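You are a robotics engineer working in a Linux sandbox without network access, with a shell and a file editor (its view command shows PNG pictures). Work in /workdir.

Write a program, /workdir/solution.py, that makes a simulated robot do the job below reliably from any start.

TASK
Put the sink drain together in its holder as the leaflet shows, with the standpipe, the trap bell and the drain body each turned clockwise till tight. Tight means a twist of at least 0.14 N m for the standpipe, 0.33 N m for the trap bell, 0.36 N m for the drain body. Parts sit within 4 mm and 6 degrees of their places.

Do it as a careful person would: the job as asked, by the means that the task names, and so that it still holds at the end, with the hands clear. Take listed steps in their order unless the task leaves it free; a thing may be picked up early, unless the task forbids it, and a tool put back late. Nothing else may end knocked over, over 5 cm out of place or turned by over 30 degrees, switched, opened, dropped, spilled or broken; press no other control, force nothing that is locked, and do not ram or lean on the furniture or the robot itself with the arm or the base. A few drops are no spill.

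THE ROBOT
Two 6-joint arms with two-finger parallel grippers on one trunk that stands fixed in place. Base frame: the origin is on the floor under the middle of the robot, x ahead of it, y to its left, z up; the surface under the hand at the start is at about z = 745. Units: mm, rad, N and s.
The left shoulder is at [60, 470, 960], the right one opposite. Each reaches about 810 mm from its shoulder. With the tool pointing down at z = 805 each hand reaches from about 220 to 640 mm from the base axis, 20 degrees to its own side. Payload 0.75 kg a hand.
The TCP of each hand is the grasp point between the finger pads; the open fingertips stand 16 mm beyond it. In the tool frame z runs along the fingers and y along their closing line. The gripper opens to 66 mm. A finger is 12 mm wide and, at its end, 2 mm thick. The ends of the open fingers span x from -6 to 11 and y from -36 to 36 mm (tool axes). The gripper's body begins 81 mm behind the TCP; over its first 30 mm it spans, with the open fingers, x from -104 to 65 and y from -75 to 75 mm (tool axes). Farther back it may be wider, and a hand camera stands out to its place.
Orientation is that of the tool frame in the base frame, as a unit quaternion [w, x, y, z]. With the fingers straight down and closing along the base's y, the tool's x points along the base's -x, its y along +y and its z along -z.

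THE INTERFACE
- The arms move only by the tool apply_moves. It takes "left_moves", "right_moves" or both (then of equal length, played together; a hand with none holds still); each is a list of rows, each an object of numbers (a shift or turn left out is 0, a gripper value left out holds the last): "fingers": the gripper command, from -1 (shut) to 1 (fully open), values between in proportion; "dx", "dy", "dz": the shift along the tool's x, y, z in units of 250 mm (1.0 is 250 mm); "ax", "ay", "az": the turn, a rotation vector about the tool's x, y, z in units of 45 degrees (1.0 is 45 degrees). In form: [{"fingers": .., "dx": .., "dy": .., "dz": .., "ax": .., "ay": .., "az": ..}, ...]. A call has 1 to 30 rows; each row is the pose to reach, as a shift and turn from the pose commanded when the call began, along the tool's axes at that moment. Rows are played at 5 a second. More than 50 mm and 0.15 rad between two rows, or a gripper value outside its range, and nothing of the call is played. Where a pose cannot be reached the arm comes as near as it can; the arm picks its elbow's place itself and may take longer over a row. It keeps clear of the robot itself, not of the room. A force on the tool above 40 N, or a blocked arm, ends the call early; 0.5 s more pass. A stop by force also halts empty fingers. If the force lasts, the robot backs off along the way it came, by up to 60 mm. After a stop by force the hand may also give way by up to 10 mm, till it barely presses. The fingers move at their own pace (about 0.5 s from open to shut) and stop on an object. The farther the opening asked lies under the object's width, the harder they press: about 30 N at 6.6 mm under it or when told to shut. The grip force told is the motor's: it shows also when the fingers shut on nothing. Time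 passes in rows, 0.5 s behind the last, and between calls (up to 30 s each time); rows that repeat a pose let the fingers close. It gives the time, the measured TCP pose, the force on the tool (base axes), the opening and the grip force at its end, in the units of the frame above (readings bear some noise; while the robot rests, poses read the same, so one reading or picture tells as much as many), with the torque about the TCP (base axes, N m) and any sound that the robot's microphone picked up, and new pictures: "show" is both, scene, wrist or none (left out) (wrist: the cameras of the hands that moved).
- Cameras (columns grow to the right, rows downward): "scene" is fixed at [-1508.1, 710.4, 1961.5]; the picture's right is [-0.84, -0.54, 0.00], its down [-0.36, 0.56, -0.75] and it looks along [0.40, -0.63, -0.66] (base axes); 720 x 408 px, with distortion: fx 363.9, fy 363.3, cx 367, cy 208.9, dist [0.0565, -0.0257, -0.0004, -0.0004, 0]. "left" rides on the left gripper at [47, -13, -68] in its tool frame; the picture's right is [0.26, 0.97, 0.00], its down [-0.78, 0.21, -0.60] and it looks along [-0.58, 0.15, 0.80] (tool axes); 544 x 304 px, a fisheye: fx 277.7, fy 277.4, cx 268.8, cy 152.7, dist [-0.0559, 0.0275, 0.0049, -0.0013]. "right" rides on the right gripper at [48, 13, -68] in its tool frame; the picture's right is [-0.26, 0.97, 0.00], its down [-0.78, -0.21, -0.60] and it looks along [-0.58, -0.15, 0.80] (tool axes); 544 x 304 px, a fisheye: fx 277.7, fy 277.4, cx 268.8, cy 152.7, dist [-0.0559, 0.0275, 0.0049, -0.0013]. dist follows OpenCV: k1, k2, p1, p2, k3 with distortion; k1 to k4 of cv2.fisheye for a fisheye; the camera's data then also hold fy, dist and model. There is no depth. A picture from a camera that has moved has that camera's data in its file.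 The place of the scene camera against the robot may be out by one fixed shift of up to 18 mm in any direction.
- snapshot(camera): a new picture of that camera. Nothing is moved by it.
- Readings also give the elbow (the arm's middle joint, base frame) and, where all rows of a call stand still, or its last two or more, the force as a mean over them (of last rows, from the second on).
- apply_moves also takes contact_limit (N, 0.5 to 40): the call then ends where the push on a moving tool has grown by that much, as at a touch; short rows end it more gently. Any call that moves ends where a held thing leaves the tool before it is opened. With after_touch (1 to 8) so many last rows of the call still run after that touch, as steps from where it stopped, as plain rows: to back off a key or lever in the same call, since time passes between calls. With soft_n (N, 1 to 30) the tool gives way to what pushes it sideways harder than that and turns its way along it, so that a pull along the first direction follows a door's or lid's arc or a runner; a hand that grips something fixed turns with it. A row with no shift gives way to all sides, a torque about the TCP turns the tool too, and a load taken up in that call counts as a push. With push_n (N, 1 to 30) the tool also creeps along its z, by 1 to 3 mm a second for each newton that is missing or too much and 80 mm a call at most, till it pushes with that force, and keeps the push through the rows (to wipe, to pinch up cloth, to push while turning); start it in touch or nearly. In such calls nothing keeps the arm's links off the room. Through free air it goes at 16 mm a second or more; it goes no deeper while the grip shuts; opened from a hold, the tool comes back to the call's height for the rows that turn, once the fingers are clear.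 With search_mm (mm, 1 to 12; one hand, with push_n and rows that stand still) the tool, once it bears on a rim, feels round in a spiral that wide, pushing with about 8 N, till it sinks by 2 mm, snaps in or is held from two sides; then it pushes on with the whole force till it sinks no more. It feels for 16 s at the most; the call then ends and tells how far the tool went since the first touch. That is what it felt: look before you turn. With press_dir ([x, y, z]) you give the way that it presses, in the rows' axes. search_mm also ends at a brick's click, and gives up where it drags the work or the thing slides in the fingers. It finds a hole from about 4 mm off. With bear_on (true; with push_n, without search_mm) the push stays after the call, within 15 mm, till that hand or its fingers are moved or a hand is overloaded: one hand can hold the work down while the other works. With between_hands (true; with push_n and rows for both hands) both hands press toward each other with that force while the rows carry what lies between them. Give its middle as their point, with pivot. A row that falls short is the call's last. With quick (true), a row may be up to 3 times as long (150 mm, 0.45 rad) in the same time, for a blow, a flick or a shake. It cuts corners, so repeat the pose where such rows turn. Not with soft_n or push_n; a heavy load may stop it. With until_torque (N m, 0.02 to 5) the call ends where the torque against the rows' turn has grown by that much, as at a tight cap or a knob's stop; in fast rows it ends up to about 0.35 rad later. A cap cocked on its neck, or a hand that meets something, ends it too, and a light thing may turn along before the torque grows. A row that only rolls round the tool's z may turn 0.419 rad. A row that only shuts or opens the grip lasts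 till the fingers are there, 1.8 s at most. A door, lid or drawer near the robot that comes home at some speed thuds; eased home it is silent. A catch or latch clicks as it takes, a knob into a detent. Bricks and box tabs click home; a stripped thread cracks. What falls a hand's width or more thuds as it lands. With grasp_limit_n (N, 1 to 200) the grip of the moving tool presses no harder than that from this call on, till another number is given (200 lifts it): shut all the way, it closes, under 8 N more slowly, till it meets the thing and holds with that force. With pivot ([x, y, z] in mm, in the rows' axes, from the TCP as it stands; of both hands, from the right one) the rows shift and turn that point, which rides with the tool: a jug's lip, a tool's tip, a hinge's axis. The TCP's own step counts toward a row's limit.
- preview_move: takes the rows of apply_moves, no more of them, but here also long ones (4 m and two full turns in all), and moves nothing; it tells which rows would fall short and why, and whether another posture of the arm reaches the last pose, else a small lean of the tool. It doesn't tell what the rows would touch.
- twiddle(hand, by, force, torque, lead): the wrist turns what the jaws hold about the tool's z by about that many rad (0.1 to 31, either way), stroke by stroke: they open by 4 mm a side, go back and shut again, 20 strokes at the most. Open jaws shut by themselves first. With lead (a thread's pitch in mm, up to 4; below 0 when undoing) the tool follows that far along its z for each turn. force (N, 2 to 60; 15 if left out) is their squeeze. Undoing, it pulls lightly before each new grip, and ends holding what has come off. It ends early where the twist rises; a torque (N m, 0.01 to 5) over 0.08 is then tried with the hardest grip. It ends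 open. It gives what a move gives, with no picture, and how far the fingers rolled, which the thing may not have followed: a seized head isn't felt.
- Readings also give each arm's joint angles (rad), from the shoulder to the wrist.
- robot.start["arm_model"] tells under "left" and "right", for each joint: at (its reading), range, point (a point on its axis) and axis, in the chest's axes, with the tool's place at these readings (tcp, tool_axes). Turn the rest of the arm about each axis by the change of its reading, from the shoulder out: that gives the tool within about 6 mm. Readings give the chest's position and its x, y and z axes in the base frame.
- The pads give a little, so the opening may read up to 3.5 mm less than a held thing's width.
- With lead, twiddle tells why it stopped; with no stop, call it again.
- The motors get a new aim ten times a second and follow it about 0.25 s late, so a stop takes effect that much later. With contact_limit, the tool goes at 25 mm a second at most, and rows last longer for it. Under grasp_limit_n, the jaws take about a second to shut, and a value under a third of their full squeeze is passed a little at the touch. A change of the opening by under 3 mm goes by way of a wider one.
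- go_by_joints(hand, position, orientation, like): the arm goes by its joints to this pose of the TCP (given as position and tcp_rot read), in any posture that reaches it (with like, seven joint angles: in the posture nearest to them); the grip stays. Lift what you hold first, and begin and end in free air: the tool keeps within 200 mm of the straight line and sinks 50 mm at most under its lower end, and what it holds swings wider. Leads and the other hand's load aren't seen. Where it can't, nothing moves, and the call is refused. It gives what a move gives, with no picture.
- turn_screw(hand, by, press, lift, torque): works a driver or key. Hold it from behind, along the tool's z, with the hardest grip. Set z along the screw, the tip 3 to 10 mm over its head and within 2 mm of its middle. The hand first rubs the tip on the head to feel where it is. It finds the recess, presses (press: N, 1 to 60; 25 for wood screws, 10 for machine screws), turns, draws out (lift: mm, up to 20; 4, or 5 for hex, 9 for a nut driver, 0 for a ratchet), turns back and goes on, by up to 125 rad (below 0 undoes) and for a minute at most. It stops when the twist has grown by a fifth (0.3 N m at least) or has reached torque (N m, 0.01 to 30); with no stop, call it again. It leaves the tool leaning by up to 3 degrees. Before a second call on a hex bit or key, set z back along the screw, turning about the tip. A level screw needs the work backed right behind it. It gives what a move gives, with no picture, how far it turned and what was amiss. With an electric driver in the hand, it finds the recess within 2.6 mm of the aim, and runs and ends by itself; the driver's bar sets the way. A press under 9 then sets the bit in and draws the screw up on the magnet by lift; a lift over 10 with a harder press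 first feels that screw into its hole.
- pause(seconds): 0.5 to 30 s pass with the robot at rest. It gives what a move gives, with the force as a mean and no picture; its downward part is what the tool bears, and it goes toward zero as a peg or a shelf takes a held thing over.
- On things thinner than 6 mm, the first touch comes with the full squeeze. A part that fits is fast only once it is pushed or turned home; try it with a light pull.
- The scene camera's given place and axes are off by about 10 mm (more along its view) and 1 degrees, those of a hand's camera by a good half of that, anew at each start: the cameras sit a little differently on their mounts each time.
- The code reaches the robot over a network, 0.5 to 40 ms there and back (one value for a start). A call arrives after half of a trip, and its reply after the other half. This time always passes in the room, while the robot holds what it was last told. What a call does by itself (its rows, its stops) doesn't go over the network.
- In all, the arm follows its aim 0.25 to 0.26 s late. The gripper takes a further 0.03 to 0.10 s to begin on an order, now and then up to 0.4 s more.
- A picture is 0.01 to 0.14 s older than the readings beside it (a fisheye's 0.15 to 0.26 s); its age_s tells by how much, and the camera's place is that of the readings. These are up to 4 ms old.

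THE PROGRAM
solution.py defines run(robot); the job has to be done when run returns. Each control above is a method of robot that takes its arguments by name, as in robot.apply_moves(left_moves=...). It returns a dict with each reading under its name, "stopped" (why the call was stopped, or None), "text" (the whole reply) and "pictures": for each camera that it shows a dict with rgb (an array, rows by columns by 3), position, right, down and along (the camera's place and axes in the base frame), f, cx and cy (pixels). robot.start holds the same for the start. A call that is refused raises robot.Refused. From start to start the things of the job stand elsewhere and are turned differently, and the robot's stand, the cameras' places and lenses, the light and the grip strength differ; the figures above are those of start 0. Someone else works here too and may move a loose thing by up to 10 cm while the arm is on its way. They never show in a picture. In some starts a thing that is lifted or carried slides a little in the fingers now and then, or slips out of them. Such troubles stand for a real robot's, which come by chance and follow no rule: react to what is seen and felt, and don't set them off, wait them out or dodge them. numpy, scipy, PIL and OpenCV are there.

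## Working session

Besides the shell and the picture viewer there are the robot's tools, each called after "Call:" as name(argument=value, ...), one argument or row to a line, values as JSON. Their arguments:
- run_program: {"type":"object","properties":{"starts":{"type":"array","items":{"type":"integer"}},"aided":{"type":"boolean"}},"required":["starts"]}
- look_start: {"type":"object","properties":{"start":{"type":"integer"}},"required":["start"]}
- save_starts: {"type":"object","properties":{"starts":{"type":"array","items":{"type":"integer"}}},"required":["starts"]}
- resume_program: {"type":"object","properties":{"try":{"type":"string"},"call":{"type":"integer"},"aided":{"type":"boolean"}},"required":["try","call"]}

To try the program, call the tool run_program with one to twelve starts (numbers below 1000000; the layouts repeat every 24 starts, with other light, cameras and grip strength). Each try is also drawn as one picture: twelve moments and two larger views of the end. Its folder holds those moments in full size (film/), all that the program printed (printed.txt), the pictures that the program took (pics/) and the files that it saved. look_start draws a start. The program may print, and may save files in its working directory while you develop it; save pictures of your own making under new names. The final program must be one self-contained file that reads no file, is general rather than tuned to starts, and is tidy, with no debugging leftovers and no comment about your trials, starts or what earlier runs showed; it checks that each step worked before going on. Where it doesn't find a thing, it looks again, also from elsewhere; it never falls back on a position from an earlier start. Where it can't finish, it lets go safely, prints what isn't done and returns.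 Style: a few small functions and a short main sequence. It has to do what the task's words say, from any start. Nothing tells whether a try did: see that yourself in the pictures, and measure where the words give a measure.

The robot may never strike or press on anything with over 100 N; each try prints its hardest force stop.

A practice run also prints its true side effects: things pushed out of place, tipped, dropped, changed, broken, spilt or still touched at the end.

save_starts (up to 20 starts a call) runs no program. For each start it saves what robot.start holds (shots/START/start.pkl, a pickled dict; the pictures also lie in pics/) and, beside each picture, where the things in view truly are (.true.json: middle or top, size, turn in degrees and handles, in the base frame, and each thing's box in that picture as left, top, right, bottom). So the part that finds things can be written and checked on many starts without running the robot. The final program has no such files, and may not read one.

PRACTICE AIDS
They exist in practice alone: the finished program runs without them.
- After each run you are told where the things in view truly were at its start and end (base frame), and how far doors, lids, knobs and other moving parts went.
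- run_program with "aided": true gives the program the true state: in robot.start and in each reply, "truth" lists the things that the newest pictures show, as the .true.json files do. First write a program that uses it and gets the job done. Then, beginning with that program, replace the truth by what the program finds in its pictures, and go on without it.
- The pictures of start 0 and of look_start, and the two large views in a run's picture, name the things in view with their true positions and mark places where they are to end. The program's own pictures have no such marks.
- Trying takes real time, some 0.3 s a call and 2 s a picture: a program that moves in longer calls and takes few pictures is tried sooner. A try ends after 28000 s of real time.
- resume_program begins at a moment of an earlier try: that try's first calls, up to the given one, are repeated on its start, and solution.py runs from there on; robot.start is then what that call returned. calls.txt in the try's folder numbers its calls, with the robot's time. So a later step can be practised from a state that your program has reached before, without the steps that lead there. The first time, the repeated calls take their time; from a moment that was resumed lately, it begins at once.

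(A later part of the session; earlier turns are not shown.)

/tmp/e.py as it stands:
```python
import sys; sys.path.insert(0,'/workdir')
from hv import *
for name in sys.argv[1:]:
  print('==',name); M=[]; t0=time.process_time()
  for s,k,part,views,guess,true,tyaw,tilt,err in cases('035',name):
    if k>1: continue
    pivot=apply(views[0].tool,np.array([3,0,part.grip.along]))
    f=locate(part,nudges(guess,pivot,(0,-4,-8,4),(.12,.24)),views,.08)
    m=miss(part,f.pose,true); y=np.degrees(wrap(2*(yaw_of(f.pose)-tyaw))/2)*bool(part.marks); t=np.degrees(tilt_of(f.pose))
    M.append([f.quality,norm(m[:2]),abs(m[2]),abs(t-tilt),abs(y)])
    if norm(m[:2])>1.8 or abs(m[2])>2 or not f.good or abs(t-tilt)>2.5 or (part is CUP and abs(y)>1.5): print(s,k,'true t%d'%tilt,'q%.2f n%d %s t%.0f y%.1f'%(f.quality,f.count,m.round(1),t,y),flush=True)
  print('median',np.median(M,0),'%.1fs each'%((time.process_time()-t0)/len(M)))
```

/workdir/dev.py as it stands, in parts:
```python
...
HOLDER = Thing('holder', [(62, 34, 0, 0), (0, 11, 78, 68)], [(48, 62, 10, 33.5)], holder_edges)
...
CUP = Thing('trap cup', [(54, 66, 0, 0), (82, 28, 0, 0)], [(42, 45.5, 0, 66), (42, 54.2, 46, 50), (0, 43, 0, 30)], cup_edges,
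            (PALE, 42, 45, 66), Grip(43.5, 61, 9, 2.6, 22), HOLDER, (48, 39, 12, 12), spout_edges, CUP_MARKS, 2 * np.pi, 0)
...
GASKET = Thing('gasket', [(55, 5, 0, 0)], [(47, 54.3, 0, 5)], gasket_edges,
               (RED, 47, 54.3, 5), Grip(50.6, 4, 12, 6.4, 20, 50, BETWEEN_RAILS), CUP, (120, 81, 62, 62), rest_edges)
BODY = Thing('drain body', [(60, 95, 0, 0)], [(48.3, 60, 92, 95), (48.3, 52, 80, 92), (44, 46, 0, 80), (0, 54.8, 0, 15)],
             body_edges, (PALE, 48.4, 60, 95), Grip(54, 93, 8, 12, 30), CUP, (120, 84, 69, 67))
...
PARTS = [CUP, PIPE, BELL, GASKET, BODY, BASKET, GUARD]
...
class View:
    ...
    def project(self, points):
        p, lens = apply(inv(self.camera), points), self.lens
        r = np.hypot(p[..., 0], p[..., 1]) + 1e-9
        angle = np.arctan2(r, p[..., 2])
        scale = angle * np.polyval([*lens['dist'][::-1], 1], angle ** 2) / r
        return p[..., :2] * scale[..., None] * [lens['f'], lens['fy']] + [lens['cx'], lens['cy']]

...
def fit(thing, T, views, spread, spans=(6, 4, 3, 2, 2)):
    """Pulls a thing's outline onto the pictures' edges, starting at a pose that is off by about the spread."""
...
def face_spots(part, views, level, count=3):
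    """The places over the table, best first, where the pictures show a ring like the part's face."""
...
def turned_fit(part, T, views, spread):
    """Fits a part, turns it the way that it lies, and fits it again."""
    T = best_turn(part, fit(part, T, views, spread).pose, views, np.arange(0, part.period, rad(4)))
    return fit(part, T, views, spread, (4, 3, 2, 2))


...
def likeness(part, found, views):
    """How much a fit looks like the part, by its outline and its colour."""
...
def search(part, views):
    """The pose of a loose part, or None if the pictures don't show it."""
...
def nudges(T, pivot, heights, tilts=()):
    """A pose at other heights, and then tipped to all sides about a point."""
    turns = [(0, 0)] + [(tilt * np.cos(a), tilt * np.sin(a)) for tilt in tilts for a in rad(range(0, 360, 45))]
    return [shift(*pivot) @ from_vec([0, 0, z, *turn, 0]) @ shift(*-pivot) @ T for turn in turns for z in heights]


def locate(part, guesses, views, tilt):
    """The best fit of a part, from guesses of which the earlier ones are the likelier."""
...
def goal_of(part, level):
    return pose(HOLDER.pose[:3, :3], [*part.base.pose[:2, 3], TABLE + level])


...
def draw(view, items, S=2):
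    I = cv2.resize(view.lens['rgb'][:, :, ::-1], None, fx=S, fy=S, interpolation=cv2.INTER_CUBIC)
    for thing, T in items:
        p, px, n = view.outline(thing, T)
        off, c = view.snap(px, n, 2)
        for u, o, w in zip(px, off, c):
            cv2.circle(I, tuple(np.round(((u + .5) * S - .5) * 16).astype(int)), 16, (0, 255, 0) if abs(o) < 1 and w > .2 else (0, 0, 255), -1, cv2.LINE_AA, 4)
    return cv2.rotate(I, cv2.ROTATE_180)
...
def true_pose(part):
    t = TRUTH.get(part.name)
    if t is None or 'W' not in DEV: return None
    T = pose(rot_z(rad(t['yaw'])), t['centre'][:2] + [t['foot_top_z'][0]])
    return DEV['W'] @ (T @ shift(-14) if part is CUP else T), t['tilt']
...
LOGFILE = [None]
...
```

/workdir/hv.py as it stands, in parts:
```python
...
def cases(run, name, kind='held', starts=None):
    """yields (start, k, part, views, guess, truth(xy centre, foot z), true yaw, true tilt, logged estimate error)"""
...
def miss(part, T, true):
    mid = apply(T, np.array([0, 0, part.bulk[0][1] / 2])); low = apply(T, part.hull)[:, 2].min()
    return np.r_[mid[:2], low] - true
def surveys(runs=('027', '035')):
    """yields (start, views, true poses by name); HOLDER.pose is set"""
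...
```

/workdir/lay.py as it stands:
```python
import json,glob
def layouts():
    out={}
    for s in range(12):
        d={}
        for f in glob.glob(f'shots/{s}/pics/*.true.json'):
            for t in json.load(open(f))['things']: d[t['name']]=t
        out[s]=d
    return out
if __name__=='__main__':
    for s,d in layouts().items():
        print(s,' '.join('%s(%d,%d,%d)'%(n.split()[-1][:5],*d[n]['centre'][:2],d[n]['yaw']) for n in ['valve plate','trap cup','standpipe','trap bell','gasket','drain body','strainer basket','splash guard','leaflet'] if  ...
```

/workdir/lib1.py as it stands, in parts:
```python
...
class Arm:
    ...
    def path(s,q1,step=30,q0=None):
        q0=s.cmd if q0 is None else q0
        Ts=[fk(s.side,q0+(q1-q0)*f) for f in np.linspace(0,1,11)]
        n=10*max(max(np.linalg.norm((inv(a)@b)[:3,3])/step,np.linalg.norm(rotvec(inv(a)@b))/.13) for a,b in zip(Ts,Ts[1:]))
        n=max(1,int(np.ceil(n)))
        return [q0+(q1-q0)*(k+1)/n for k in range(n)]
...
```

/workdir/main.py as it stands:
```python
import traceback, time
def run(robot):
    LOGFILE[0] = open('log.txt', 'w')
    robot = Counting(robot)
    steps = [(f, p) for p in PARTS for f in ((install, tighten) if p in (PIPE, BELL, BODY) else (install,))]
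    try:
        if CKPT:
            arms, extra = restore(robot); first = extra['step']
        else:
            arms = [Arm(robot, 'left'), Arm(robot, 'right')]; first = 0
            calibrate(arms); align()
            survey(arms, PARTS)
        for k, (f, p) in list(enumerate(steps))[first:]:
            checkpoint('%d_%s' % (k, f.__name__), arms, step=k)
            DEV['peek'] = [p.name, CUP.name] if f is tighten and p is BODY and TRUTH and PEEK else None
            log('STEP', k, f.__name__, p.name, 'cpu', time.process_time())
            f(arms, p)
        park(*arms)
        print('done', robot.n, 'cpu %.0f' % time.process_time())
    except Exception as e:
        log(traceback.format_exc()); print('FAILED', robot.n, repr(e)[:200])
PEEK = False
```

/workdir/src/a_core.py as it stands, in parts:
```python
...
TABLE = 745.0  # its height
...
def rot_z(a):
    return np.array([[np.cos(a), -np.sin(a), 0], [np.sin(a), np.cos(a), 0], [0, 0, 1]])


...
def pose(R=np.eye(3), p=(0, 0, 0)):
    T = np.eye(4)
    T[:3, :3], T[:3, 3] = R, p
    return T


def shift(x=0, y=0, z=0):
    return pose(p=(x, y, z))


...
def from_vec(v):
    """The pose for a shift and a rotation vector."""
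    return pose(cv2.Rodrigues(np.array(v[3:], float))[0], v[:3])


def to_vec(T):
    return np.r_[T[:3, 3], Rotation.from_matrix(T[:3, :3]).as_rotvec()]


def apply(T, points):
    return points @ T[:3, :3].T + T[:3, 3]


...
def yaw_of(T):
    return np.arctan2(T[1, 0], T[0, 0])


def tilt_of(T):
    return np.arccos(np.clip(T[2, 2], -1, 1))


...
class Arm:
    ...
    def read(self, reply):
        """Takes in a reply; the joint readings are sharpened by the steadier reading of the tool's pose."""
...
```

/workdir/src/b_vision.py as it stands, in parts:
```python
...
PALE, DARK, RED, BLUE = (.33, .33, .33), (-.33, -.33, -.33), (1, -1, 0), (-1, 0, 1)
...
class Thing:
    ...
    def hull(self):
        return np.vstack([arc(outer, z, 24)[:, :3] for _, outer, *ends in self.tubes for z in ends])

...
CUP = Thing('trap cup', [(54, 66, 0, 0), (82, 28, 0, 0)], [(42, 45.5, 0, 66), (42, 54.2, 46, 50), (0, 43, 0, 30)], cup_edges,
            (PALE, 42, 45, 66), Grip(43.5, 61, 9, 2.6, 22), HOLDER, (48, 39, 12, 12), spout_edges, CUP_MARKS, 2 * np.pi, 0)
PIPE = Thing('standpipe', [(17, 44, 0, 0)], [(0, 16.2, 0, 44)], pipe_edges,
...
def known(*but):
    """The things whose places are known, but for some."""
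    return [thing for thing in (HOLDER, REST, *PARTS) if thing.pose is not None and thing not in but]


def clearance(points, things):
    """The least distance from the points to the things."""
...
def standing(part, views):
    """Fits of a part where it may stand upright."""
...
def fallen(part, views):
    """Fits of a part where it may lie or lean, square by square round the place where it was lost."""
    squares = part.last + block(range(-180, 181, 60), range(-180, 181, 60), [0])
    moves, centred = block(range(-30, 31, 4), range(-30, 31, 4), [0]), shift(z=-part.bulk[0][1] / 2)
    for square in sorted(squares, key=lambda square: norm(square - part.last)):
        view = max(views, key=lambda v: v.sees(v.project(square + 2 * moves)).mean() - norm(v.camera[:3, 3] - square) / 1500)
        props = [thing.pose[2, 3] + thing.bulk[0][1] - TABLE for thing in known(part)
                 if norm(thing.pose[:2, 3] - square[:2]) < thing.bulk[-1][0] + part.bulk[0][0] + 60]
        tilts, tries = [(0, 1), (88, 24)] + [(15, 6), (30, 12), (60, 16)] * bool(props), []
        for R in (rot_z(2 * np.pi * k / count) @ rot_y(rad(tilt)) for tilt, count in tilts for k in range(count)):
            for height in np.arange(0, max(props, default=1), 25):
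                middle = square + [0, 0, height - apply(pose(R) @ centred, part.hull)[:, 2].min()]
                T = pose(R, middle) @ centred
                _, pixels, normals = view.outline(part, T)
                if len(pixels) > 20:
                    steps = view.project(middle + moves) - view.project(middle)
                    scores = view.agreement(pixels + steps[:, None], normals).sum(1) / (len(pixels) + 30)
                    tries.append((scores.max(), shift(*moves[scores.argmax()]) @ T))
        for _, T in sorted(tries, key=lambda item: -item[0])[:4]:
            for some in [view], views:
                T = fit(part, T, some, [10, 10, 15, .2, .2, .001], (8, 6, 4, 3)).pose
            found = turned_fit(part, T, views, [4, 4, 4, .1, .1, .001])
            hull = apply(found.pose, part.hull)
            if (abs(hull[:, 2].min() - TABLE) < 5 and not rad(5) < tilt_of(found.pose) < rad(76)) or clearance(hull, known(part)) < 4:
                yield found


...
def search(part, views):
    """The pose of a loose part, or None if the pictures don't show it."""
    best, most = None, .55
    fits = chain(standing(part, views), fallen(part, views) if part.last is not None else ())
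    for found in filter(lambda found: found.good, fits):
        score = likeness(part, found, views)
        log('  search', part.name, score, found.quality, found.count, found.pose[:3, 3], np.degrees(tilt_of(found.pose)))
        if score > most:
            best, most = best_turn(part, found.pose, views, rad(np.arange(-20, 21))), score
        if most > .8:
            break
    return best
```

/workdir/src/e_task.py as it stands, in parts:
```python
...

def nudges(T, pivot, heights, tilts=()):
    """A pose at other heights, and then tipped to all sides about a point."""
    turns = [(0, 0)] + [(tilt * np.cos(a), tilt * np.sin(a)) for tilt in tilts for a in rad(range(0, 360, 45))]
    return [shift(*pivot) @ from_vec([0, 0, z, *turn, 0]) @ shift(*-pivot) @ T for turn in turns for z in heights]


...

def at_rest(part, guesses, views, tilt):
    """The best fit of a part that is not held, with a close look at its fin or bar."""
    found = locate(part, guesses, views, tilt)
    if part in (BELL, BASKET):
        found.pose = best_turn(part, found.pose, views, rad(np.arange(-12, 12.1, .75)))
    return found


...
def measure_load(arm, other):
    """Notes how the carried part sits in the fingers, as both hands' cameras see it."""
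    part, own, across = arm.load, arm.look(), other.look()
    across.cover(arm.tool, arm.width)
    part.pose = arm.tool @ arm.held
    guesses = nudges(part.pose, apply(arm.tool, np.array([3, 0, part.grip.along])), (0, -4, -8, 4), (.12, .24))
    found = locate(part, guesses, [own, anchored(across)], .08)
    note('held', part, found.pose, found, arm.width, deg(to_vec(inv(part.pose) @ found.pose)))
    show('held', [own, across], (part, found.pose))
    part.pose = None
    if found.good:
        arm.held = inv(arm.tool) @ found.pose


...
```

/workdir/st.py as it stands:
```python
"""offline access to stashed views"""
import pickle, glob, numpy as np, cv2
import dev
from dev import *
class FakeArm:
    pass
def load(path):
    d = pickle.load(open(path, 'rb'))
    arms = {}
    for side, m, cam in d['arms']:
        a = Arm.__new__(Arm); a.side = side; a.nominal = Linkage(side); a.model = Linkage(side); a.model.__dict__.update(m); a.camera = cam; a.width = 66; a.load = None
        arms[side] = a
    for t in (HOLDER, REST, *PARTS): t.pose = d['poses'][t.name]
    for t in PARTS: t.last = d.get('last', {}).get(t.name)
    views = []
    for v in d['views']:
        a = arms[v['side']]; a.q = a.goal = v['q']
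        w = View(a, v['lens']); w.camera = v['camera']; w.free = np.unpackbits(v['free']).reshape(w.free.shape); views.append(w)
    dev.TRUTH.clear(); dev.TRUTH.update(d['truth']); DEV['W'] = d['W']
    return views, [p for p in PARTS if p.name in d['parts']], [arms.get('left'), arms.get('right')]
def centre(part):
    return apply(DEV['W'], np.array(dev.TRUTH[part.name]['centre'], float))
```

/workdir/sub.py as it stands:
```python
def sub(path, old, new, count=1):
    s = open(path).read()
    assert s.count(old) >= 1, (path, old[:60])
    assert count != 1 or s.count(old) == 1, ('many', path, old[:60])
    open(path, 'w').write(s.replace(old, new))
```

```bash
cd /workdir && cat > /tmp/j.py <<'E'
import sys; sys.path.insert(0,'/workdir')
from hv import *
rows=[]
for name,S,K in (('gasket',53,1),('gasket',55,1),('gasket',58,1),('basket',57,1),('basket',59,0)):
  for s,k,part,views,guess,true,tyaw,tilt,err in cases('035',name,starts=[S]):
    if k!=K: continue
    pivot=apply(views[0].tool,np.array([3,0,part.grip.along]))
    print(name,s,'guess miss',miss(part,guess,true),'logged err',err)
    F=[fit(part,T,views,[4,4,3,.08,.08,.08],(9,6,4,3,2,2)) for T in nudges(guess,pivot,(0,-4,-8,4),(.12,.24))]
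    for i in [0,1,2,3]+list(np.argsort([-f.score for f in F])[:3]): f=F[i]; print('   ',i,'%.2f %.2f %d'%(f.score,f.quality,f.count),miss(part,f.pose,true),np.degrees(tilt_of(f.pose)).round(1))
    f=locate(part,nudges(guess,pivot,(0,-4,-8,4),(.12,.24)),views,.08)
    r=[]
    for v in views:
        I=draw(v,[(part,f.pose)]); c=(np.array([544,304])-v.project(apply(f.pose,np.array([0,0,part.bulk[0][1]]))))*2
        r.append(cv2.getRectSubPix(I,(760 if v is views[0] else 400,380),tuple(map(float,c))))
    rows.append(np.hstack(r)); break
cv2.imwrite('v/a.png',cv2.resize(np.vstack(rows),None,fx=.8,fy=.8,interpolation=cv2.INTER_AREA))
E
python3 /tmp/j.py
```

```text
gasket 53 guess miss [ 7.35 -8.   -0.36] logged err [-1.3 -0.  -0. ]
    0 0.34 0.49 86 [ 5.62 -9.41  1.16] 3.0
    1 0.23 0.35 79 [ 7.49 -7.84 -6.52] 4.8
    2 0.30 0.46 74 [ 6.01 -7.55 -5.88] 1.3
    3 0.32 0.46 90 [ 6.16 -7.59  1.89] 2.9
    0 0.34 0.49 86 [ 5.62 -9.41  1.16] 3.0
    3 0.32 0.46 90 [ 6.16 -7.59  1.89] 2.9
    7 0.31 0.44 98 [ 5.07 -8.93  3.31] 7.2
gasket 55 guess miss [ 1.24 -4.7  -0.68] logged err [-0.  -0.3  1.3]
    0 0.48 0.70 88 [-2.36 -4.03  2.21] 2.3
    1 0.34 0.50 82 [ 0.88 -3.89 -3.54] 1.0
    2 0.27 0.45 64 [ 1.25 -5.19 -9.94] 3.0
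    3 0.44 0.65 87 [-4.48 -6.8   7.74] 1.4
    29 0.53 0.77 87 [-2.2  -2.98  1.24] 2.4
    0 0.48 0.70 88 [-2.36 -4.03  2.21] 2.3
    27 0.47 0.69 88 [-1.57 -2.32  1.45] 1.9
gasket 58 guess miss [ 4.89  5.16 -4.84] logged err [-0.8 -0.2 -0. ]
    0 0.33 0.48 85 [ 5.58  4.95 -8.86] 8.8
    1 0.48 0.68 92 [-1.65  4.13 -3.59] 4.7
    2 0.36 0.57 67 [  5.8    4.33 -13.88] 4.5
    3 0.34 0.47 101 [ 4.44  6.85 -2.56] 6.5
    1 0.48 0.68 92 [-1.65  4.13 -3.59] 4.7
    8 0.42 0.63 80 [-3.33  5.21 -6.09] 6.7
    4 0.41 0.61 81 [-3.28  5.87 -5.75] 6.8
basket 57 guess miss [ 0.57 -1.56 -1.2 ] logged err [-0.7 -1.1  0.1]
    0 0.39 0.54 106 [-0.58 -1.07 -0.04] 0.6
    1 0.39 0.54 112 [ 0.66 -0.86 -3.21] 2.4
    2 0.27 0.37 103 [  0.44  -2.31 -10.25] 3.5
    3 0.42 0.59 97 [ 0.44 -2.56 -0.86] 4.6
    7 0.43 0.59 108 [-0.78 -1.05 -0.3 ] 0.4
    23 0.43 0.68 68 [-0.99 -3.59 -0.27] 11.3
    3 0.42 0.59 97 [ 0.44 -2.56 -0.86] 4.6
basket 59 guess miss [-0.13 -0.71 -0.72] logged err [-0.4 -0.9  0.2]
    0 0.41 0.55 115 [-0.56 -1.86 -0.88] 0.6
    1 0.37 0.49 122 [-0.5  -1.31 -3.62] 0.3
    2 0.34 0.44 134 [ 0.22 -2.7  -8.22] 0.7
    3 0.41 0.58 103 [-0.27  1.13  2.45] 0.1
    38 0.44 0.57 134 [ -0.83   2.82 -19.69] 13.1
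    4 0.42 0.57 118 [ 0.65 -2.51 -3.86] 3.4
    17 0.42 0.56 120 [-1.67 -0.69 -6.04] 5.4
```

View /workdir/v/a.png

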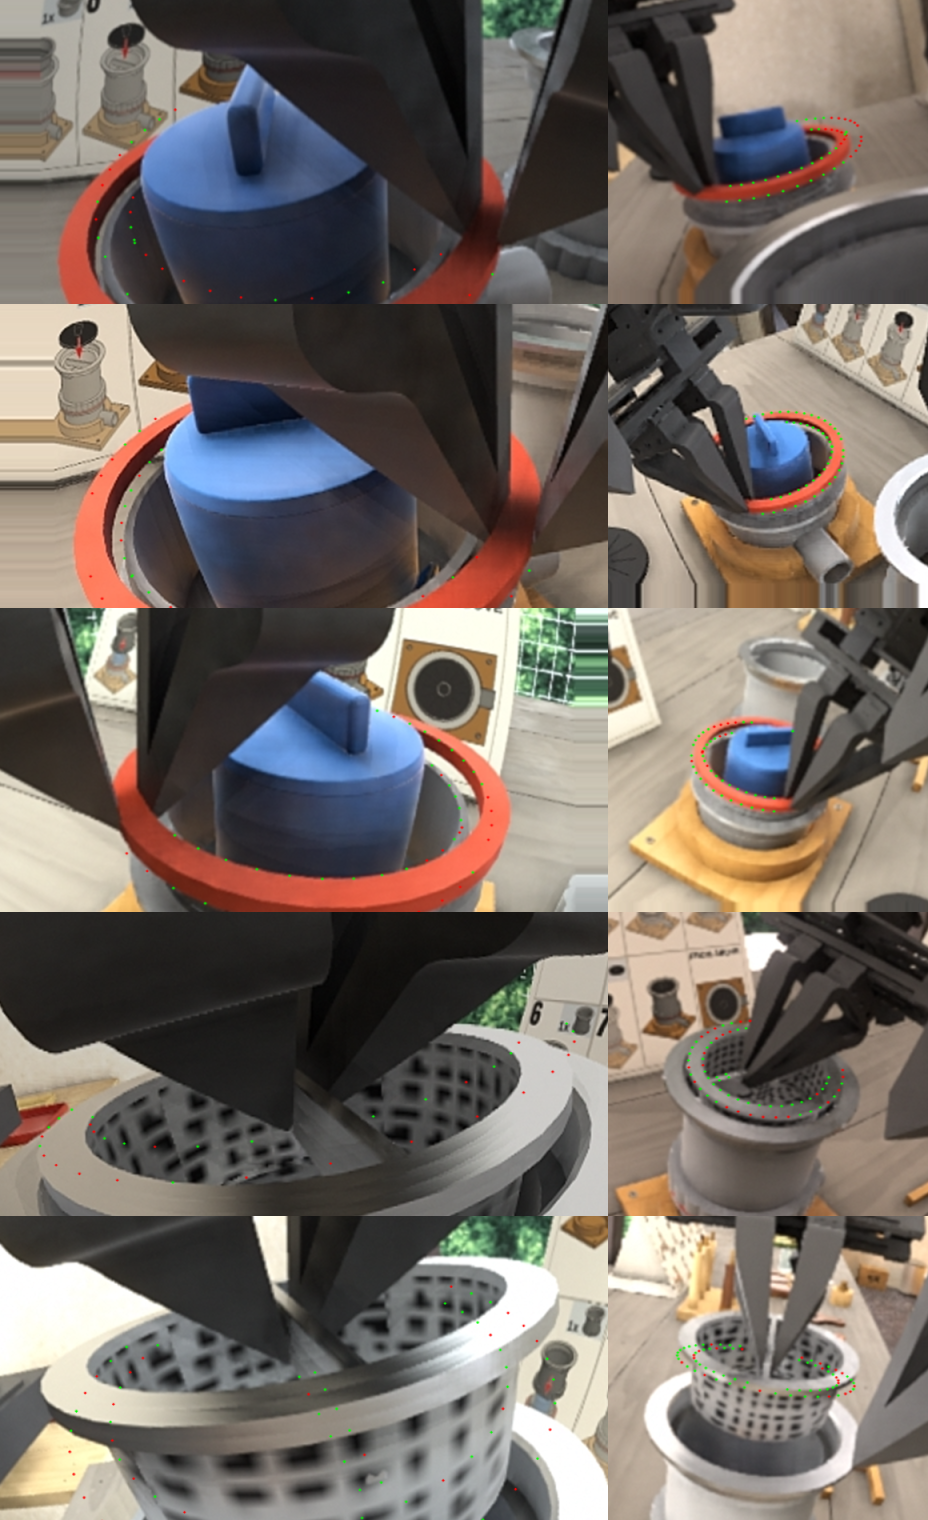

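```bash
cd /workdir && cat > /tmp/p3.py <<'E'
from sub import sub
T='src/e_task.py'
s=open(T).read()
a=s.index('def nudges('); b=s.index('def at_rest(')
s=s[:a]+'''def nudges(T, pivot, heights, tilts):
    """A pose at several heights, also turned a little and tipped to all sides about a point."""
    turns = [(0, 0, turn) for turn in (0, .07, -.07)]
    turns += [rot_z(a) @ [tilt, 0, 0] for tilt in tilts for a in rad(range(0, 360, 45))]
    return [shift(*pivot) @ from_vec([0, 0, z, *turn]) @ shift(*-pivot) @ T for turn in turns for z in heights]


def locate(part, guesses, views, tilt):
    """The best fit of a part from some guesses; the farther a fit lies from the first guess, the better it must be."""
    def merit(found):
        away = to_vec(inv(guesses[0]) @ found.pose)
        return found.score - .004 * norm(away[:3]) - .4 * norm(away[3:5])

    fits = []
    for T in guesses:
        fits.append(fit(part, T, views, [4, 4, 3, tilt, tilt, .08], (9, 6, 4, 3, 2, 2)))
        if fits[-1].score > .66:
            break
    return max(fits, key=merit)


'''+s[b:]
open(T,'w').write(s)
E
python3 /tmp/p3.py && ./mk.sh main.py && (python3 /tmp/e.py cup pipe bell gasket > /tmp/e1.txt &  python3 /tmp/e.py body basket guard > /tmp/e2.txt; wait); cat /tmp/e1.txt /tmp/e2.txt
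```

```text
== cup
50 0 true t1 q0.62 n236 [0.2 0.7 0.3] t1 y-82.8
50 1 true t0 q0.67 n232 [0.6 0.4 1. ] t0 y89.9
50 0 true t1 q0.69 n190 [-0.5  1.7  1.7] t1 y0.3
50 1 true t0 q0.72 n196 [-0.8  1.8  0. ] t0 y0.4
56 0 true t4 q0.68 n232 [0.8 0.5 0.4] t3 y89.1
56 1 true t2 q0.65 n231 [0.9 0.5 0.6] t2 y-89.9
56 0 true t2 q0.73 n205 [-0.2  1.4  2.7] t2 y-0.5
median [0.78 0.83 0.46 0.29 0.41] 1.8s each
== pipe
median [0.92 0.9  0.31 0.55 0.  ] 2.0s each
== bell
median [0.77 0.7  0.38 0.44 5.95] 2.7s each
== gasket
49 0 true t1 q0.82 n124 [-1.8  1.2  0.4] t1 y0.0
53 1 true t1 q0.49 n86 [ 5.6 -9.4  1.2] t3 y-0.0
57 1 true t0 q0.94 n108 [-0.6 -2.2 -1.3] t0 y-0.0
median [0.95 1.01 0.48 0.23 0.  ] 0.8s each
== body
49 0 true t2 q0.70 n180 [-0.6  1.9  0.5] t2 y-0.0
52 0 true t11 q0.49 n180 [10.2 -2.4 15.9] t0 y0.0
52 1 true t6 q0.77 n177 [-0.2  0.4  2.6] t6 y-0.0
54 0 true t12 q0.77 n155 [0.2 0.8 7. ] t12 y-0.0
54 1 true t6 q0.75 n157 [-0.   0.6  3.2] t6 y0.0
median [0.78 0.87 0.72 0.32 0.  ] 1.8s each
== basket
50 0 true t1 q0.68 n106 [-1.6  1.  -0.7] t2 y-5.1
59 0 true t0 q0.57 n115 [-0.5 -1.9 -0.8] t1 y6.3
median [0.8  1.15 0.46 0.43 0.42] 1.9s each
== guard
49 0 true t0 q0.76 n84 [-1.3  1.9 -0.5] t0 y0.0
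median [0.91 0.99 0.39 0.39 0.  ] 2.3s each
```

```bash
cd /workdir && cat > /tmp/p3.py <<'E'
from sub import sub
T='src/e_task.py'
s=open(T).read()
a=s.index('def nudges('); b=s.index('def at_rest(')
s=s[:a]+'''def nudges(T, pivot, heights, tilts, swivels=(0,)):
    """A pose at several heights, also swivelled and tipped to all sides about a point."""
    turns = [(0, 0, a) for a in swivels] + [rot_z(a) @ [tilt, 0, 0] for tilt in tilts for a in rad(range(0, 360, 45))]
    return [shift(*pivot) @ from_vec([0, 0, z, *turn]) @ shift(*-pivot) @ T for turn in turns for z in heights]


def locate(part, guesses, views, tilt):
    """The best fit of a part from some guesses; the farther a fit lies from the first guess, the better it must be."""
    def merit(found):
        away = to_vec(inv(guesses[0] @ top) @ found.pose @ top)
        return found.score - .003 * norm(away[:3]) - .25 * norm(away[3:5])

    top, fits = shift(z=part.bulk[0][1]), []
    for T in guesses:
        fits.append(fit(part, T, views, [4, 4, 3, tilt, tilt, .08 if part is CUP else .001], (9, 6, 4, 3, 2, 2)))
        if fits[-1].score > .66:
            break
    return max(fits, key=merit)


'''+s[b:]
open(T,'w').write(s)
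sub(T,"""guesses = nudges(part.pose, apply(arm.tool, np.array([3, 0, part.grip.along])), (0, -4, -8, 4), (.12, .24))
""","""pinched = apply(arm.tool, np.array([3, 0, part.grip.along]))
    guesses = nudges(part.pose, pinched, (0, -4, -8, 4), (.12, .24), (0, .07, -.07) if part.grip.radius else (0,))
""")
E
sed -i 's/(.12,.24))/(.12,.24),(0,.07,-.07) if part.grip.radius else (0,))/' /tmp/e.py
cat > /tmp/k.py <<'E'
import sys; sys.path.insert(0,'/workdir')
from hv import *
for s,views,T in surveys(sys.argv[1:]):
    out=[];t0=time.process_time()
    for part in sorted(PARTS,key=lambda p:-np.prod(p.bulk[0][:2])):
        part.last=None; part.pose=search(part,views)
        if part.pose is None: out.append(part.name[-4:]+' NONE'); continue
        e=norm(part.pose[:2,3]-T[part.name][:2,3]); y=np.degrees((yaw_of(part.pose)-yaw_of(T[part.name])+part.period/2)%part.period-part.period/2)
        if e>3.5 or (part.marks and abs(y)>3) : out.append('%s e%.1f y%.0f'%(part.name[-4:],e,y))
    print(s,'%.0fs'%(time.process_time()-t0),' | '.join(out),flush=True)
E
python3 /tmp/p3.py && ./mk.sh main.py && (python3 /tmp/e.py body basket gasket > /tmp/e1.txt &  python3 /tmp/k.py 027 035 > /tmp/e2.txt; wait); cat /tmp/e1.txt /tmp/e2.txt
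```

```text
== body
49 0 true t2 q0.69 n180 [-0.6  1.9  0.5] t2 y-0.0
51 0 true t1 q0.68 n163 [-0.  -2.2 -2.7] t1 y-0.0
52 1 true t6 q0.74 n177 [-0.2  0.4  2.6] t6 y-0.0
54 0 true t12 q0.78 n154 [0.1 0.9 7. ] t12 y-0.0
54 1 true t6 q0.75 n157 [-0.   0.6  3.3] t6 y0.0
median [0.78 0.88 0.75 0.33 0.  ] 2.0s each
== basket
50 0 true t1 q0.71 n110 [-1.6  1.  -0.7] t2 y-0.3
59 0 true t0 q0.61 n102 [-0.6  1.4  2.3] t0 y0.1
median [0.79 1.27 0.44 0.39 0.19] 1.6s each
== gasket
49 0 true t1 q0.83 n124 [-1.7  1.2  0.4] t1 y0.0
53 1 true t1 q0.50 n93 [ 5.4 -5.5  1.6] t3 y-0.0
57 1 true t0 q0.91 n109 [-0.7 -2.2 -1.4] t0 y-0.0
median [0.95 1.01 0.48 0.24 0.  ] 0.8s each
0 6s 
1 8s  cup e1.7 y3 | bell e1.8 y3 | sket e6.1 y1
10 7s 
11 7s 
2 6s  cup e1.9 y4
3 9s 
4 7s 
5 7s bell e0.9 y6
6 6s bell e0.6 y-5
7 6s 
8 6s 
9 6s  cup e1.5 y4
48 6s 
49 7s bell e2.1 y7 | sket e6.0 y0
50 7s  cup e2.4 y3
51 6s  cup NONE
52 7s 
53 6s bell e0.7 y5
54 7s  cup e0.6 y4 | bell e0.3 y-3
55 7s 
56 6s 
57 5s  cup NONE
58 7s  cup e1.7 y4 | bell e1.6 y4
59 6s 
```

```bash
cd /workdir && cat > /tmp/l.py <<'E'
import sys; sys.path.insert(0,'/workdir')
from hv import *
for s,views,T in surveys(('035',)):
    BODY.pose=T[BODY.name]; part=CUP; o=[]
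    for score,spot in face_spots(part,views,0):
        f=turned_fit(part,shift(*spot),views,[4,4,.02,.0001,.0001,.001])
        o.append('%.2f e%.0f -> q%.2f n%d L%.2f e%.1f'%(score,norm(spot[:2]-T[part.name][:2,3]),f.quality,f.count,likeness(part,f,views),norm(f.pose[:2,3]-T[part.name][:2,3])))
    print(s,' | '.join(o))
E
python3 /tmp/l.py
```

```text
48 0.40 e2 -> q0.80 n362 L0.80 e1.0 | 0.10 e483 -> q0.40 n949 L0.30 e482.4 | 0.09 e501 -> q0.39 n540 L0.40 e501.3
49 0.29 e1 -> q0.58 n602 L0.58 e3.2 | 0.12 e589 -> q0.55 n283 L0.55 e592.1 | 0.09 e405 -> q0.44 n657 L0.31 e404.4
50 0.34 e2 -> q0.64 n506 L0.62 e2.4 | 0.09 e565 -> q0.43 n481 L0.40 e567.2 | 0.09 e604 -> q0.40 n266 L0.37 e604.8
51 0.28 e2 -> q0.56 n541 L0.53 e1.3 | 0.08 e404 -> q0.42 n833 L0.30 e403.5 | 0.07 e581 -> q0.42 n404 L0.34 e581.8
52 0.41 e2 -> q0.86 n573 L0.88 e1.1 | 0.11 e547 -> q0.42 n338 L0.32 e550.0 | 0.11 e493 -> q0.39 n942 L0.32 e493.5
53 0.44 e2 -> q0.82 n557 L0.88 e1.5 | 0.10 e516 -> q0.36 n491 L0.40 e517.7 | 0.09 e302 -> q0.43 n931 L0.25 e298.8
54 0.44 e1 -> q0.83 n634 L0.90 e0.6 | 0.10 e595 -> q0.44 n489 L0.45 e595.9 | 0.09 e594 -> q0.41 n706 L0.33 e592.1
55 0.48 e0 -> q0.90 n614 L0.95 e0.8 | 0.09 e321 -> q0.42 n888 L0.36 e319.6 | 0.09 e527 -> q0.51 n266 L0.44 e524.7
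56 0.44 e0 -> q0.77 n618 L0.80 e1.1 | 0.07 e495 -> q0.40 n544 L0.28 e492.8 | 0.07 e471 -> q0.38 n610 L0.25 e471.0
57 0.38 e1 -> q0.65 n571 L0.53 e2.9 | 0.10 e405 -> q0.52 n654 L0.39 e404.9 | 0.09 e491 -> q0.42 n566 L0.31 e492.4
58 0.33 e3 -> q0.73 n543 L0.70 e1.7 | 0.13 e602 -> q0.34 n565 L0.30 e599.8 | 0.10 e339 -> q0.39 n771 L0.30 e340.6
59 0.40 e0 -> q0.75 n569 L0.80 e1.9 | 0.12 e401 -> q0.46 n701 L0.36 e396.7 | 0.09 e528 -> q0.49 n177 L0.46 e529.9
```

```bash
cd /workdir && cat > /tmp/l.py <<'E'
import sys; sys.path.insert(0,'/workdir')
from hv import *
R={}
for s,views,T in surveys(sys.argv[1:]):
  for part in sorted(PARTS,key=lambda p:-np.prod(p.bulk[0][:2])):
    for level in ((0,12) if part is GASKET else (0,)):
      for score,spot in face_spots(part,views,level):
        e=norm(spot[:2]-T[part.name][:2,3])
        if score>.16 or e<12:
            f=turned_fit(part,shift(*spot),views,[4,4,.02,.0001,.0001,.001])
            R.setdefault((part.name,bool(e<15 and level==12*(part is GASKET))),[]).append((score,f.quality,likeness(part,f,views),s,e))
    part.pose=T[part.name]
for k in sorted(R):
    a=np.array(R[k]); print(k,len(a),'face',np.sort(a[:,0])[[0,-1]],'q',np.sort(a[:,1])[[0,-1]],'L',np.sort(a[:,2])[:3] if k[1] else a[np.argsort(-a[:,2])[:3]].round(2).tolist())
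E
(python3 /tmp/l.py 027 > /tmp/e1.txt &  python3 /tmp/l.py 035 > /tmp/e2.txt; wait); cat /tmp/e1.txt /tmp/e2.txt
```

```text
('drain body', False) 1 face [0.17 0.17] q [0.33 0.33] L [[0.17, 0.33, 0.27, 9.0, 586.7]]
('drain body', True) 12 face [0.49 0.6 ] q [0.68 0.84] L [0.72 0.76 0.77]
('gasket', False) 12 face [0.39 0.5 ] q [0.37 0.55] L [[0.45, 0.5, 0.6, 0.0, 1.32], [0.5, 0.52, 0.6, 3.0, 4.24], [0.49, 0.49, 0.59, 6.0, 3.68]]
('gasket', True) 12 face [0.47 0.53] q [0.69 0.9 ] L [0.69 0.82 0.83]
('splash guard', False) 24 face [0.2  0.37] q [0.17 0.65] L [[0.22, 0.5, 0.5, 6.0, 144.3], [0.26, 0.44, 0.49, 5.0, 445.27], [0.26, 0.42, 0.48, 3.0, 622.85]]
('splash guard', True) 12 face [0.48 0.58] q [0.75 0.98] L [0.83 0.85 0.85]
('standpipe', False) 10 face [0.16 0.21] q [0.4  0.57] L [[0.16, 0.47, 0.32, 0.0, 507.56], [0.21, 0.57, 0.32, 2.0, 681.97], [0.19, 0.53, 0.28, 3.0, 369.02]]
('standpipe', True) 12 face [0.38 0.63] q [0.73 0.98] L [0.61 0.66 0.75]
('strainer basket', False) 1 face [0.16 0.16] q [0.43 0.43] L [[0.16, 0.43, 0.33, 2.0, 369.86]]
('strainer basket', True) 12 face [0.54 0.62] q [0.84 1.  ] L [0.83 0.84 0.87]
('trap bell', False) 24 face [0.17 0.3 ] q [0.25 0.51] L [[0.19, 0.45, 0.51, 1.0, 29.48], [0.21, 0.39, 0.5, 9.0, 27.46], [0.17, 0.38, 0.47, 2.0, 29.05]]
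('trap bell', True) 12 face [0.38 0.57] q [0.76 0.97] L [0.69 0.72 0.83]
('trap cup', True) 12 face [0.36 0.45] q [0.57 0.87] L [0.6  0.73 0.73]
('drain body', True) 12 face [0.5  0.65] q [0.74 0.84] L [0.81 0.84 0.85]
('gasket', False) 12 face [0.45 0.56] q [0.41 0.65] L [[0.45, 0.65, 0.72, 58.0, 2.33], [0.54, 0.59, 0.71, 52.0, 4.44], [0.56, 0.57, 0.7, 54.0, 3.43]]
('gasket', True) 12 face [0.37 0.56] q [0.76 0.89] L [0.81 0.82 0.89]
('splash guard', False) 24 face [0.19 0.36] q [0.   0.55] L [[0.23, 0.42, 0.41, 54.0, 554.14], [0.3, 0.34, 0.41, 49.0, 484.48], [0.36, 0.48, 0.41, 51.0, 621.57]]
('splash guard', True) 12 face [0.57 0.65] q [0.83 0.99] L [0.89 0.93 0.95]
('standpipe', False) 14 face [0.16 0.22] q [0.33 0.63] L [[0.18, 0.63, 0.45, 55.0, 430.68], [0.18, 0.52, 0.43, 48.0, 212.81], [0.17, 0.42, 0.4, 57.0, 267.88]]
('standpipe', True) 12 face [0.42 0.63] q [0.74 0.95] L [0.63 0.73 0.77]
('strainer basket', True) 12 face [0.45 0.66] q [0.75 1.  ] L [0.62 0.73 0.77]
('trap bell', False) 24 face [0.2  0.34] q [0.32 0.5 ] L [[0.21, 0.38, 0.52, 52.0, 28.56], [0.28, 0.39, 0.5, 56.0, 38.0], [0.24, 0.38, 0.5, 58.0, 28.87]]
('trap bell', True) 12 face [0.4  0.63] q [0.75 0.94] L [0.78 0.79 0.8 ]
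('trap cup', True) 12 face [0.28 0.48] q [0.56 0.9 ] L [0.53 0.53 0.58]
```

```bash
cd /workdir && cat > /tmp/p4.py <<'E'
from sub import sub
V='src/b_vision.py'; T='src/e_task.py'
sub(V,"(PALE, 42, 45, 66)","(np.add(PALE, BLUE), 42, 45, 66)")
sub(V,"for found in filter(lambda found: found.good, fits):","for found in fits:")
sub(V,"""    fits = chain(standing(part, views), fallen(part, views) if part.last is not None else ())
    for found in fits:""","""    for found in chain(standing(part, views), fallen(part, views) if part.last is not None else ()):""")
sub(V,"""            if (abs(hull[:, 2].min() - TABLE) < 5 and not rad(5) < tilt_of(found.pose) < rad(76)) or clearance(hull, known(part)) < 4:
""","""            lies = abs(hull[:, 2].min() - TABLE) < 5 and not rad(5) < tilt_of(found.pose) < rad(76)
            if found.good and (lies or clearance(hull, known(part)) < 4):
""")
E
python3 /tmp/p4.py; ./mk.sh main.py; sed -i 's/for part in sorted(PARTS,key=lambda p:-np.prod(p.bulk\[0\]\[:2\])):/for part in (BODY,CUP):/' /tmp/l.py; (python3 /tmp/l.py 027 > /tmp/e1.txt &  python3 /tmp/l.py 035 > /tmp/e2.txt; wait); cat /tmp/e1.txt /tmp/e2.txt
```

```text
('drain body', False) 1 face [0.17 0.17] q [0.33 0.33] L [[0.17, 0.33, 0.27, 9.0, 586.7]]
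('drain body', True) 12 face [0.49 0.6 ] q [0.68 0.84] L [0.72 0.76 0.77]
('trap cup', True) 12 face [0.32 0.48] q [0.57 0.87] L [0.62 0.75 0.76]
('drain body', True) 12 face [0.5  0.65] q [0.74 0.84] L [0.81 0.84 0.85]
('trap cup', True) 12 face [0.3 0.5] q [0.56 0.9 ] L [0.58 0.58 0.64]
```

```bash
cd /workdir && cat > /tmp/m.py <<'E'
import sys; sys.path.insert(0,'/workdir')
from st import *
LOGFILE[0]=open('/dev/null','w')
for name in sys.argv[1:]:
  for f in sorted(glob.glob(f'runs/035_start*/s*_inspect_{name}.pkl')):
    views,(part,),arms=load(f)
    if part.base is not HOLDER:
        base = fit(part.base, part.base.pose, views, [1.5, 1.5, 1.5, .02, .02, .001]); part.base.pose = base.pose if base.good else part.base.pose
    found = at_rest(part, nudges(part.pose, part.pose[:3, 3], (0, 5, 10, 15), (.15,)), views, .05)
    tp,tilt=true_pose(part); level=round(tp[2,3]-TABLE)
    m=to_vec(inv(goal_of(part,part.levels[2]))@found.pose)
    print(f[14:21],name,'q%.2f n%d'%(found.quality,found.count),'miss',m[:3],'tilt %.1f'%np.degrees(tilt_of(found.pose)),'yaw %.1f'%np.degrees(np.arcsin(np.sin(yaw_of(found.pose)-yaw_of(HOLDER.pose)))) if part.slack==0 else '','| true',level,tilt,'err',found.pose[:3,3]-tp[:3,3], 'yerr %.1f'%np.degrees(np.arcsin(np.sin(yaw_of(found.pose)-yaw_of(tp)))) if part.marks else '')
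E
(python3 /tmp/m.py guard basket > /tmp/e1.txt &  python3 /tmp/m.py cup gasket > /tmp/e2.txt; wait); cat /tmp/e1.txt /tmp/e2.txt
```

```text
48/s076 guard q0.73 n106 miss [-0.85 -1.03  4.9 ] tilt 2.5  | true 150 0 err [-2.22  1.74  4.9 ] 
49/s075 guard q0.70 n99 miss [ 1.4  -1.35  4.87] tilt 2.6  | true 150 0 err [-3.44 -1.3   4.87] 
50/s127 guard q0.68 n105 miss [-0.55 -1.14  4.99] tilt 2.4  | true 150 0 err [-2.31  1.86  4.99] 
51/s076 guard q0.55 n112 miss [-0.74 -0.26  4.04] tilt 0.9  | true 150 0 err [ 0.13 -0.39  4.04] 
52/s076 guard q0.70 n106 miss [-0.86  0.28  4.09] tilt 2.9  | true 150 0 err [-1.63  1.17  4.09] 
53/s085 guard q0.62 n108 miss [-0.84  0.18  5.17] tilt 2.9  | true 150 0 err [0.07 1.79 5.17] 
54/s073 guard q0.63 n122 miss [ 0.52 -0.47  6.78] tilt 4.5  | true 150 0 err [-1.34 -1.    6.78] 
55/s085 guard q0.66 n118 miss [-0.45 -0.71  4.81] tilt 0.8  | true 150 0 err [-1.35  2.29  4.81] 
56/s098 guard q0.62 n101 miss [ 1.19 -0.79  4.98] tilt 1.9  | true 150 0 err [-2.36 -1.6   4.98] 
57/s076 guard q0.83 n77 miss [-0.12  1.43  0.12] tilt 0.1  | true 150 0 err [-0.27 -0.24  0.12] 
58/s073 guard q0.73 n101 miss [ 1.26 -1.51  5.03] tilt 2.9  | true 150 0 err [-2.48 -1.93  5.03] 
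59/s073 guard q0.60 n123 miss [-0.45  0.48  5.94] tilt 3.2  | true 150 0 err [-0.07  1.27  5.94] 
48/s067 basket q0.90 n158 miss [-0.08  0.25 -0.9 ] tilt 1.7 yaw -0.0 | true 114 0 err [-1.12  0.06 -0.9 ] yerr -0.0
49/s066 basket q0.83 n142 miss [ 0.1   0.55 -0.5 ] tilt 2.4 yaw 0.7 | true 114 0 err [-1.71 -0.09 -0.5 ] yerr 0.7
50/s118 basket q0.91 n154 miss [-0.1   0.26  0.  ] tilt 1.8 yaw 0.0 | true 114 0 err [-1.38  0.17  0.  ] yerr 0.0
51/s067 basket q0.92 n154 miss [-0.76  0.51 -0.44] tilt 0.3 yaw -0.8 | true 114 0 err [-0.46  0.2  -0.44] yerr 0.2
52/s064 basket q0.97 n185 miss [-0.03  0.51 -0.18] tilt 0.4 yaw 0.0 | true 114 0 err [ 0.09  0.13 -0.18] yerr -0.0
53/s076 basket q0.85 n141 miss [ 1.36  1.1  -0.14] tilt 0.1 yaw -0.0 | true 114 0 err [-0.04 -0.87 -0.14] yerr 0.0
54/s064 basket q0.95 n159 miss [-0.78  0.66  0.12] tilt 0.2 yaw -0.0 | true 114 0 err [-0.95 -0.03  0.12] yerr -0.0
55/s076 basket q0.95 n169 miss [-1.37 -0.58  0.3 ] tilt 0.4 yaw -0.0 | true 114 0 err [-0.7   0.15  0.3 ] yerr 0.0
56/s089 basket q0.90 n149 miss [-0.68  1.54 -0.18] tilt 0.5 yaw -0.8 | true 114 0 err [-0.7  -0.35 -0.18] yerr -0.2
57/s067 basket q0.97 n157 miss [-1.13  1.09  0.  ] tilt 0.3 yaw 0.0 | true 114 0 err [-0.81 -0.3   0.  ] yerr 0.0
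58/s064 basket q0.94 n164 miss [-1.58 -0.6   0.56] tilt 0.6 yaw 0.8 | true 114 0 err [-1.35 -0.06  0.56] yerr 0.8
59/s064 basket q0.94 n170 miss [-0.89 -0.77 -0.48] tilt 0.4 yaw -0.0 | true 114 0 err [-0.75 -0.55 -0.48] yerr -0.0
48/s007 cup q0.94 n353 miss [ 0.6  -0.15 -0.3 ] tilt 0.8 yaw -0.0 | true 12 0 err [-1.14  0.4  -0.3 ] yerr -0.0
49/s007 cup q0.87 n330 miss [ 0.38 -1.47 -0.1 ] tilt 0.9 yaw 0.1 | true 12 0 err [-1.47  0.62 -0.1 ] yerr 0.1
50/s019 cup q0.54 n339 miss [-0.19  2.25  8.55] tilt 10.4 yaw -4.7 | true 3 18 err [-0.65  5.45 17.55] yerr 86.3
50/s023 cup q0.87 n372 miss [-3.24 -2.46 13.79] tilt 18.2 yaw -89.0 | true 3 18 err [-5.3   8.59 22.79] yerr 0.0
50/s044 cup q0.68 n348 miss [1.08 1.12 9.25] tilt 11.7 yaw -0.9 | true 9 13 err [ 3.25 -6.12 12.25] yerr -22.9
50/s048 cup q0.89 n351 miss [ 2.69  0.31 10.31] tilt 13.4 yaw 22.0 | true 9 13 err [ 2.41 -7.71 13.31] yerr -0.0
50/s061 cup q0.89 n332 miss [ 0.92 -0.91 -0.21] tilt 0.9 yaw 0.2 | true 12 0 err [-0.91  0.1  -0.21] yerr 0.2
51/s010 cup q0.91 n335 miss [ 0.72 -0.22 -0.32] tilt 0.8 yaw -0.0 | true 12 0 err [-0.23  0.28 -0.32] yerr -0.0
52/s007 cup q0.91 n344 miss [ 0.95 -0.07 -0.54] tilt 0.6 yaw -0.9 | true 12 0 err [-0.31  0.05 -0.54] yerr 0.1
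53/s007 cup q0.84 n359 miss [ 1.27 -0.4  -0.22] tilt 0.8 yaw 0.3 | true 12 0 err [-0.4  -0.27 -0.22] yerr 0.3
54/s007 cup q0.93 n333 miss [-0.09  0.18 -0.23] tilt 0.7 yaw -0.3 | true 12 0 err [-0.82  0.1  -0.23] yerr -0.3
55/s015 cup q0.94 n354 miss [-0.15 -1.04 -0.38] tilt 0.7 yaw -0.1 | true 12 0 err [-1.04  0.14 -0.38] yerr -0.1
56/s019 cup q0.58 n339 miss [-0.33 -0.78 10.24] tilt 12.6 yaw 4.7 | true 4 16 err [-4.62  4.3  18.24] yerr 77.3
56/s023 cup q0.84 n388 miss [-2.95 -2.22 11.73] tilt 16.2 yaw -82.1 | true 4 16 err [-6.05  6.93 19.73] yerr 0.1
56/s032 cup q0.94 n340 miss [ 0.4  -0.91 -0.51] tilt 0.7 yaw -0.4 | true 12 0 err [ 0.09 -0.4  -0.51] yerr -0.4
57/s007 cup q0.94 n342 miss [ 1.17 -0.67 -0.39] tilt 0.8 yaw -0.1 | true 12 0 err [-0.67 -0.17 -0.39] yerr -0.1
58/s007 cup q0.91 n339 miss [-0.29 -1.2  -0.01] tilt 0.8 yaw -0.4 | true 12 0 err [-1.2   0.28 -0.01] yerr -0.4
59/s007 cup q0.92 n363 miss [ 0.54 -0.2  -0.4 ] tilt 0.9 yaw 0.2 | true 12 0 err [-1.2  -0.54 -0.4 ] yerr 0.2
48/s046 gasket q0.93 n96 miss [-0.46  0.24  0.11] tilt 0.2  | true 62 0 err [-0.59 -0.13  0.11] 
49/s045 gasket q1.00 n64 miss [1.2  1.7  0.65] tilt 0.6  | true 62 0 err [-0.99  0.21  0.65] 
50/s097 gasket q1.00 n55 miss [-0.89  0.92 -0.06] tilt 0.0  | true 62 0 err [-0.03 -0.07 -0.06] 
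51/s046 gasket q0.98 n81 miss [ 0.42 -0.57 -0.07] tilt 0.1  | true 62 0 err [-0.32 -0.37 -0.07] 
52/s043 gasket q0.98 n65 miss [ 0.3   1.07 -0.1 ] tilt 0.5  | true 62 0 err [-0.32 -0.3  -0.1 ] 
53/s043 gasket q0.97 n86 miss [-0.09  0.98  0.47] tilt 0.4  | true 62 0 err [-0.52 -0.46  0.47] 
54/s043 gasket q0.96 n82 miss [-0.31 -0.51  0.56] tilt 0.7  | true 62 0 err [-0.32  0.32  0.56] 
55/s055 gasket q1.00 n77 miss [0.04 1.98 0.22] tilt 1.2  | true 62 0 err [ 0.4  -0.14  0.22] 
56/s068 gasket q0.91 n91 miss [ 0.27 -0.02 -0.03] tilt 0.3  | true 62 0 err [-0.01 -0.67 -0.03] 
57/s046 gasket q0.97 n67 miss [ 0.99  2.   -0.15] tilt 0.9  | true 62 0 err [-0.17 -0.   -0.15] 
58/s043 gasket q0.97 n79 miss [-0.96  0.71  0.45] tilt 0.7  | true 62 0 err [-0.84 -0.48  0.45] 
59/s043 gasket q0.98 n66 miss [-0.08  0.93 -0.16] tilt 0.4  | true 62 0 err [-0.16  0.07 -0.16] 
```

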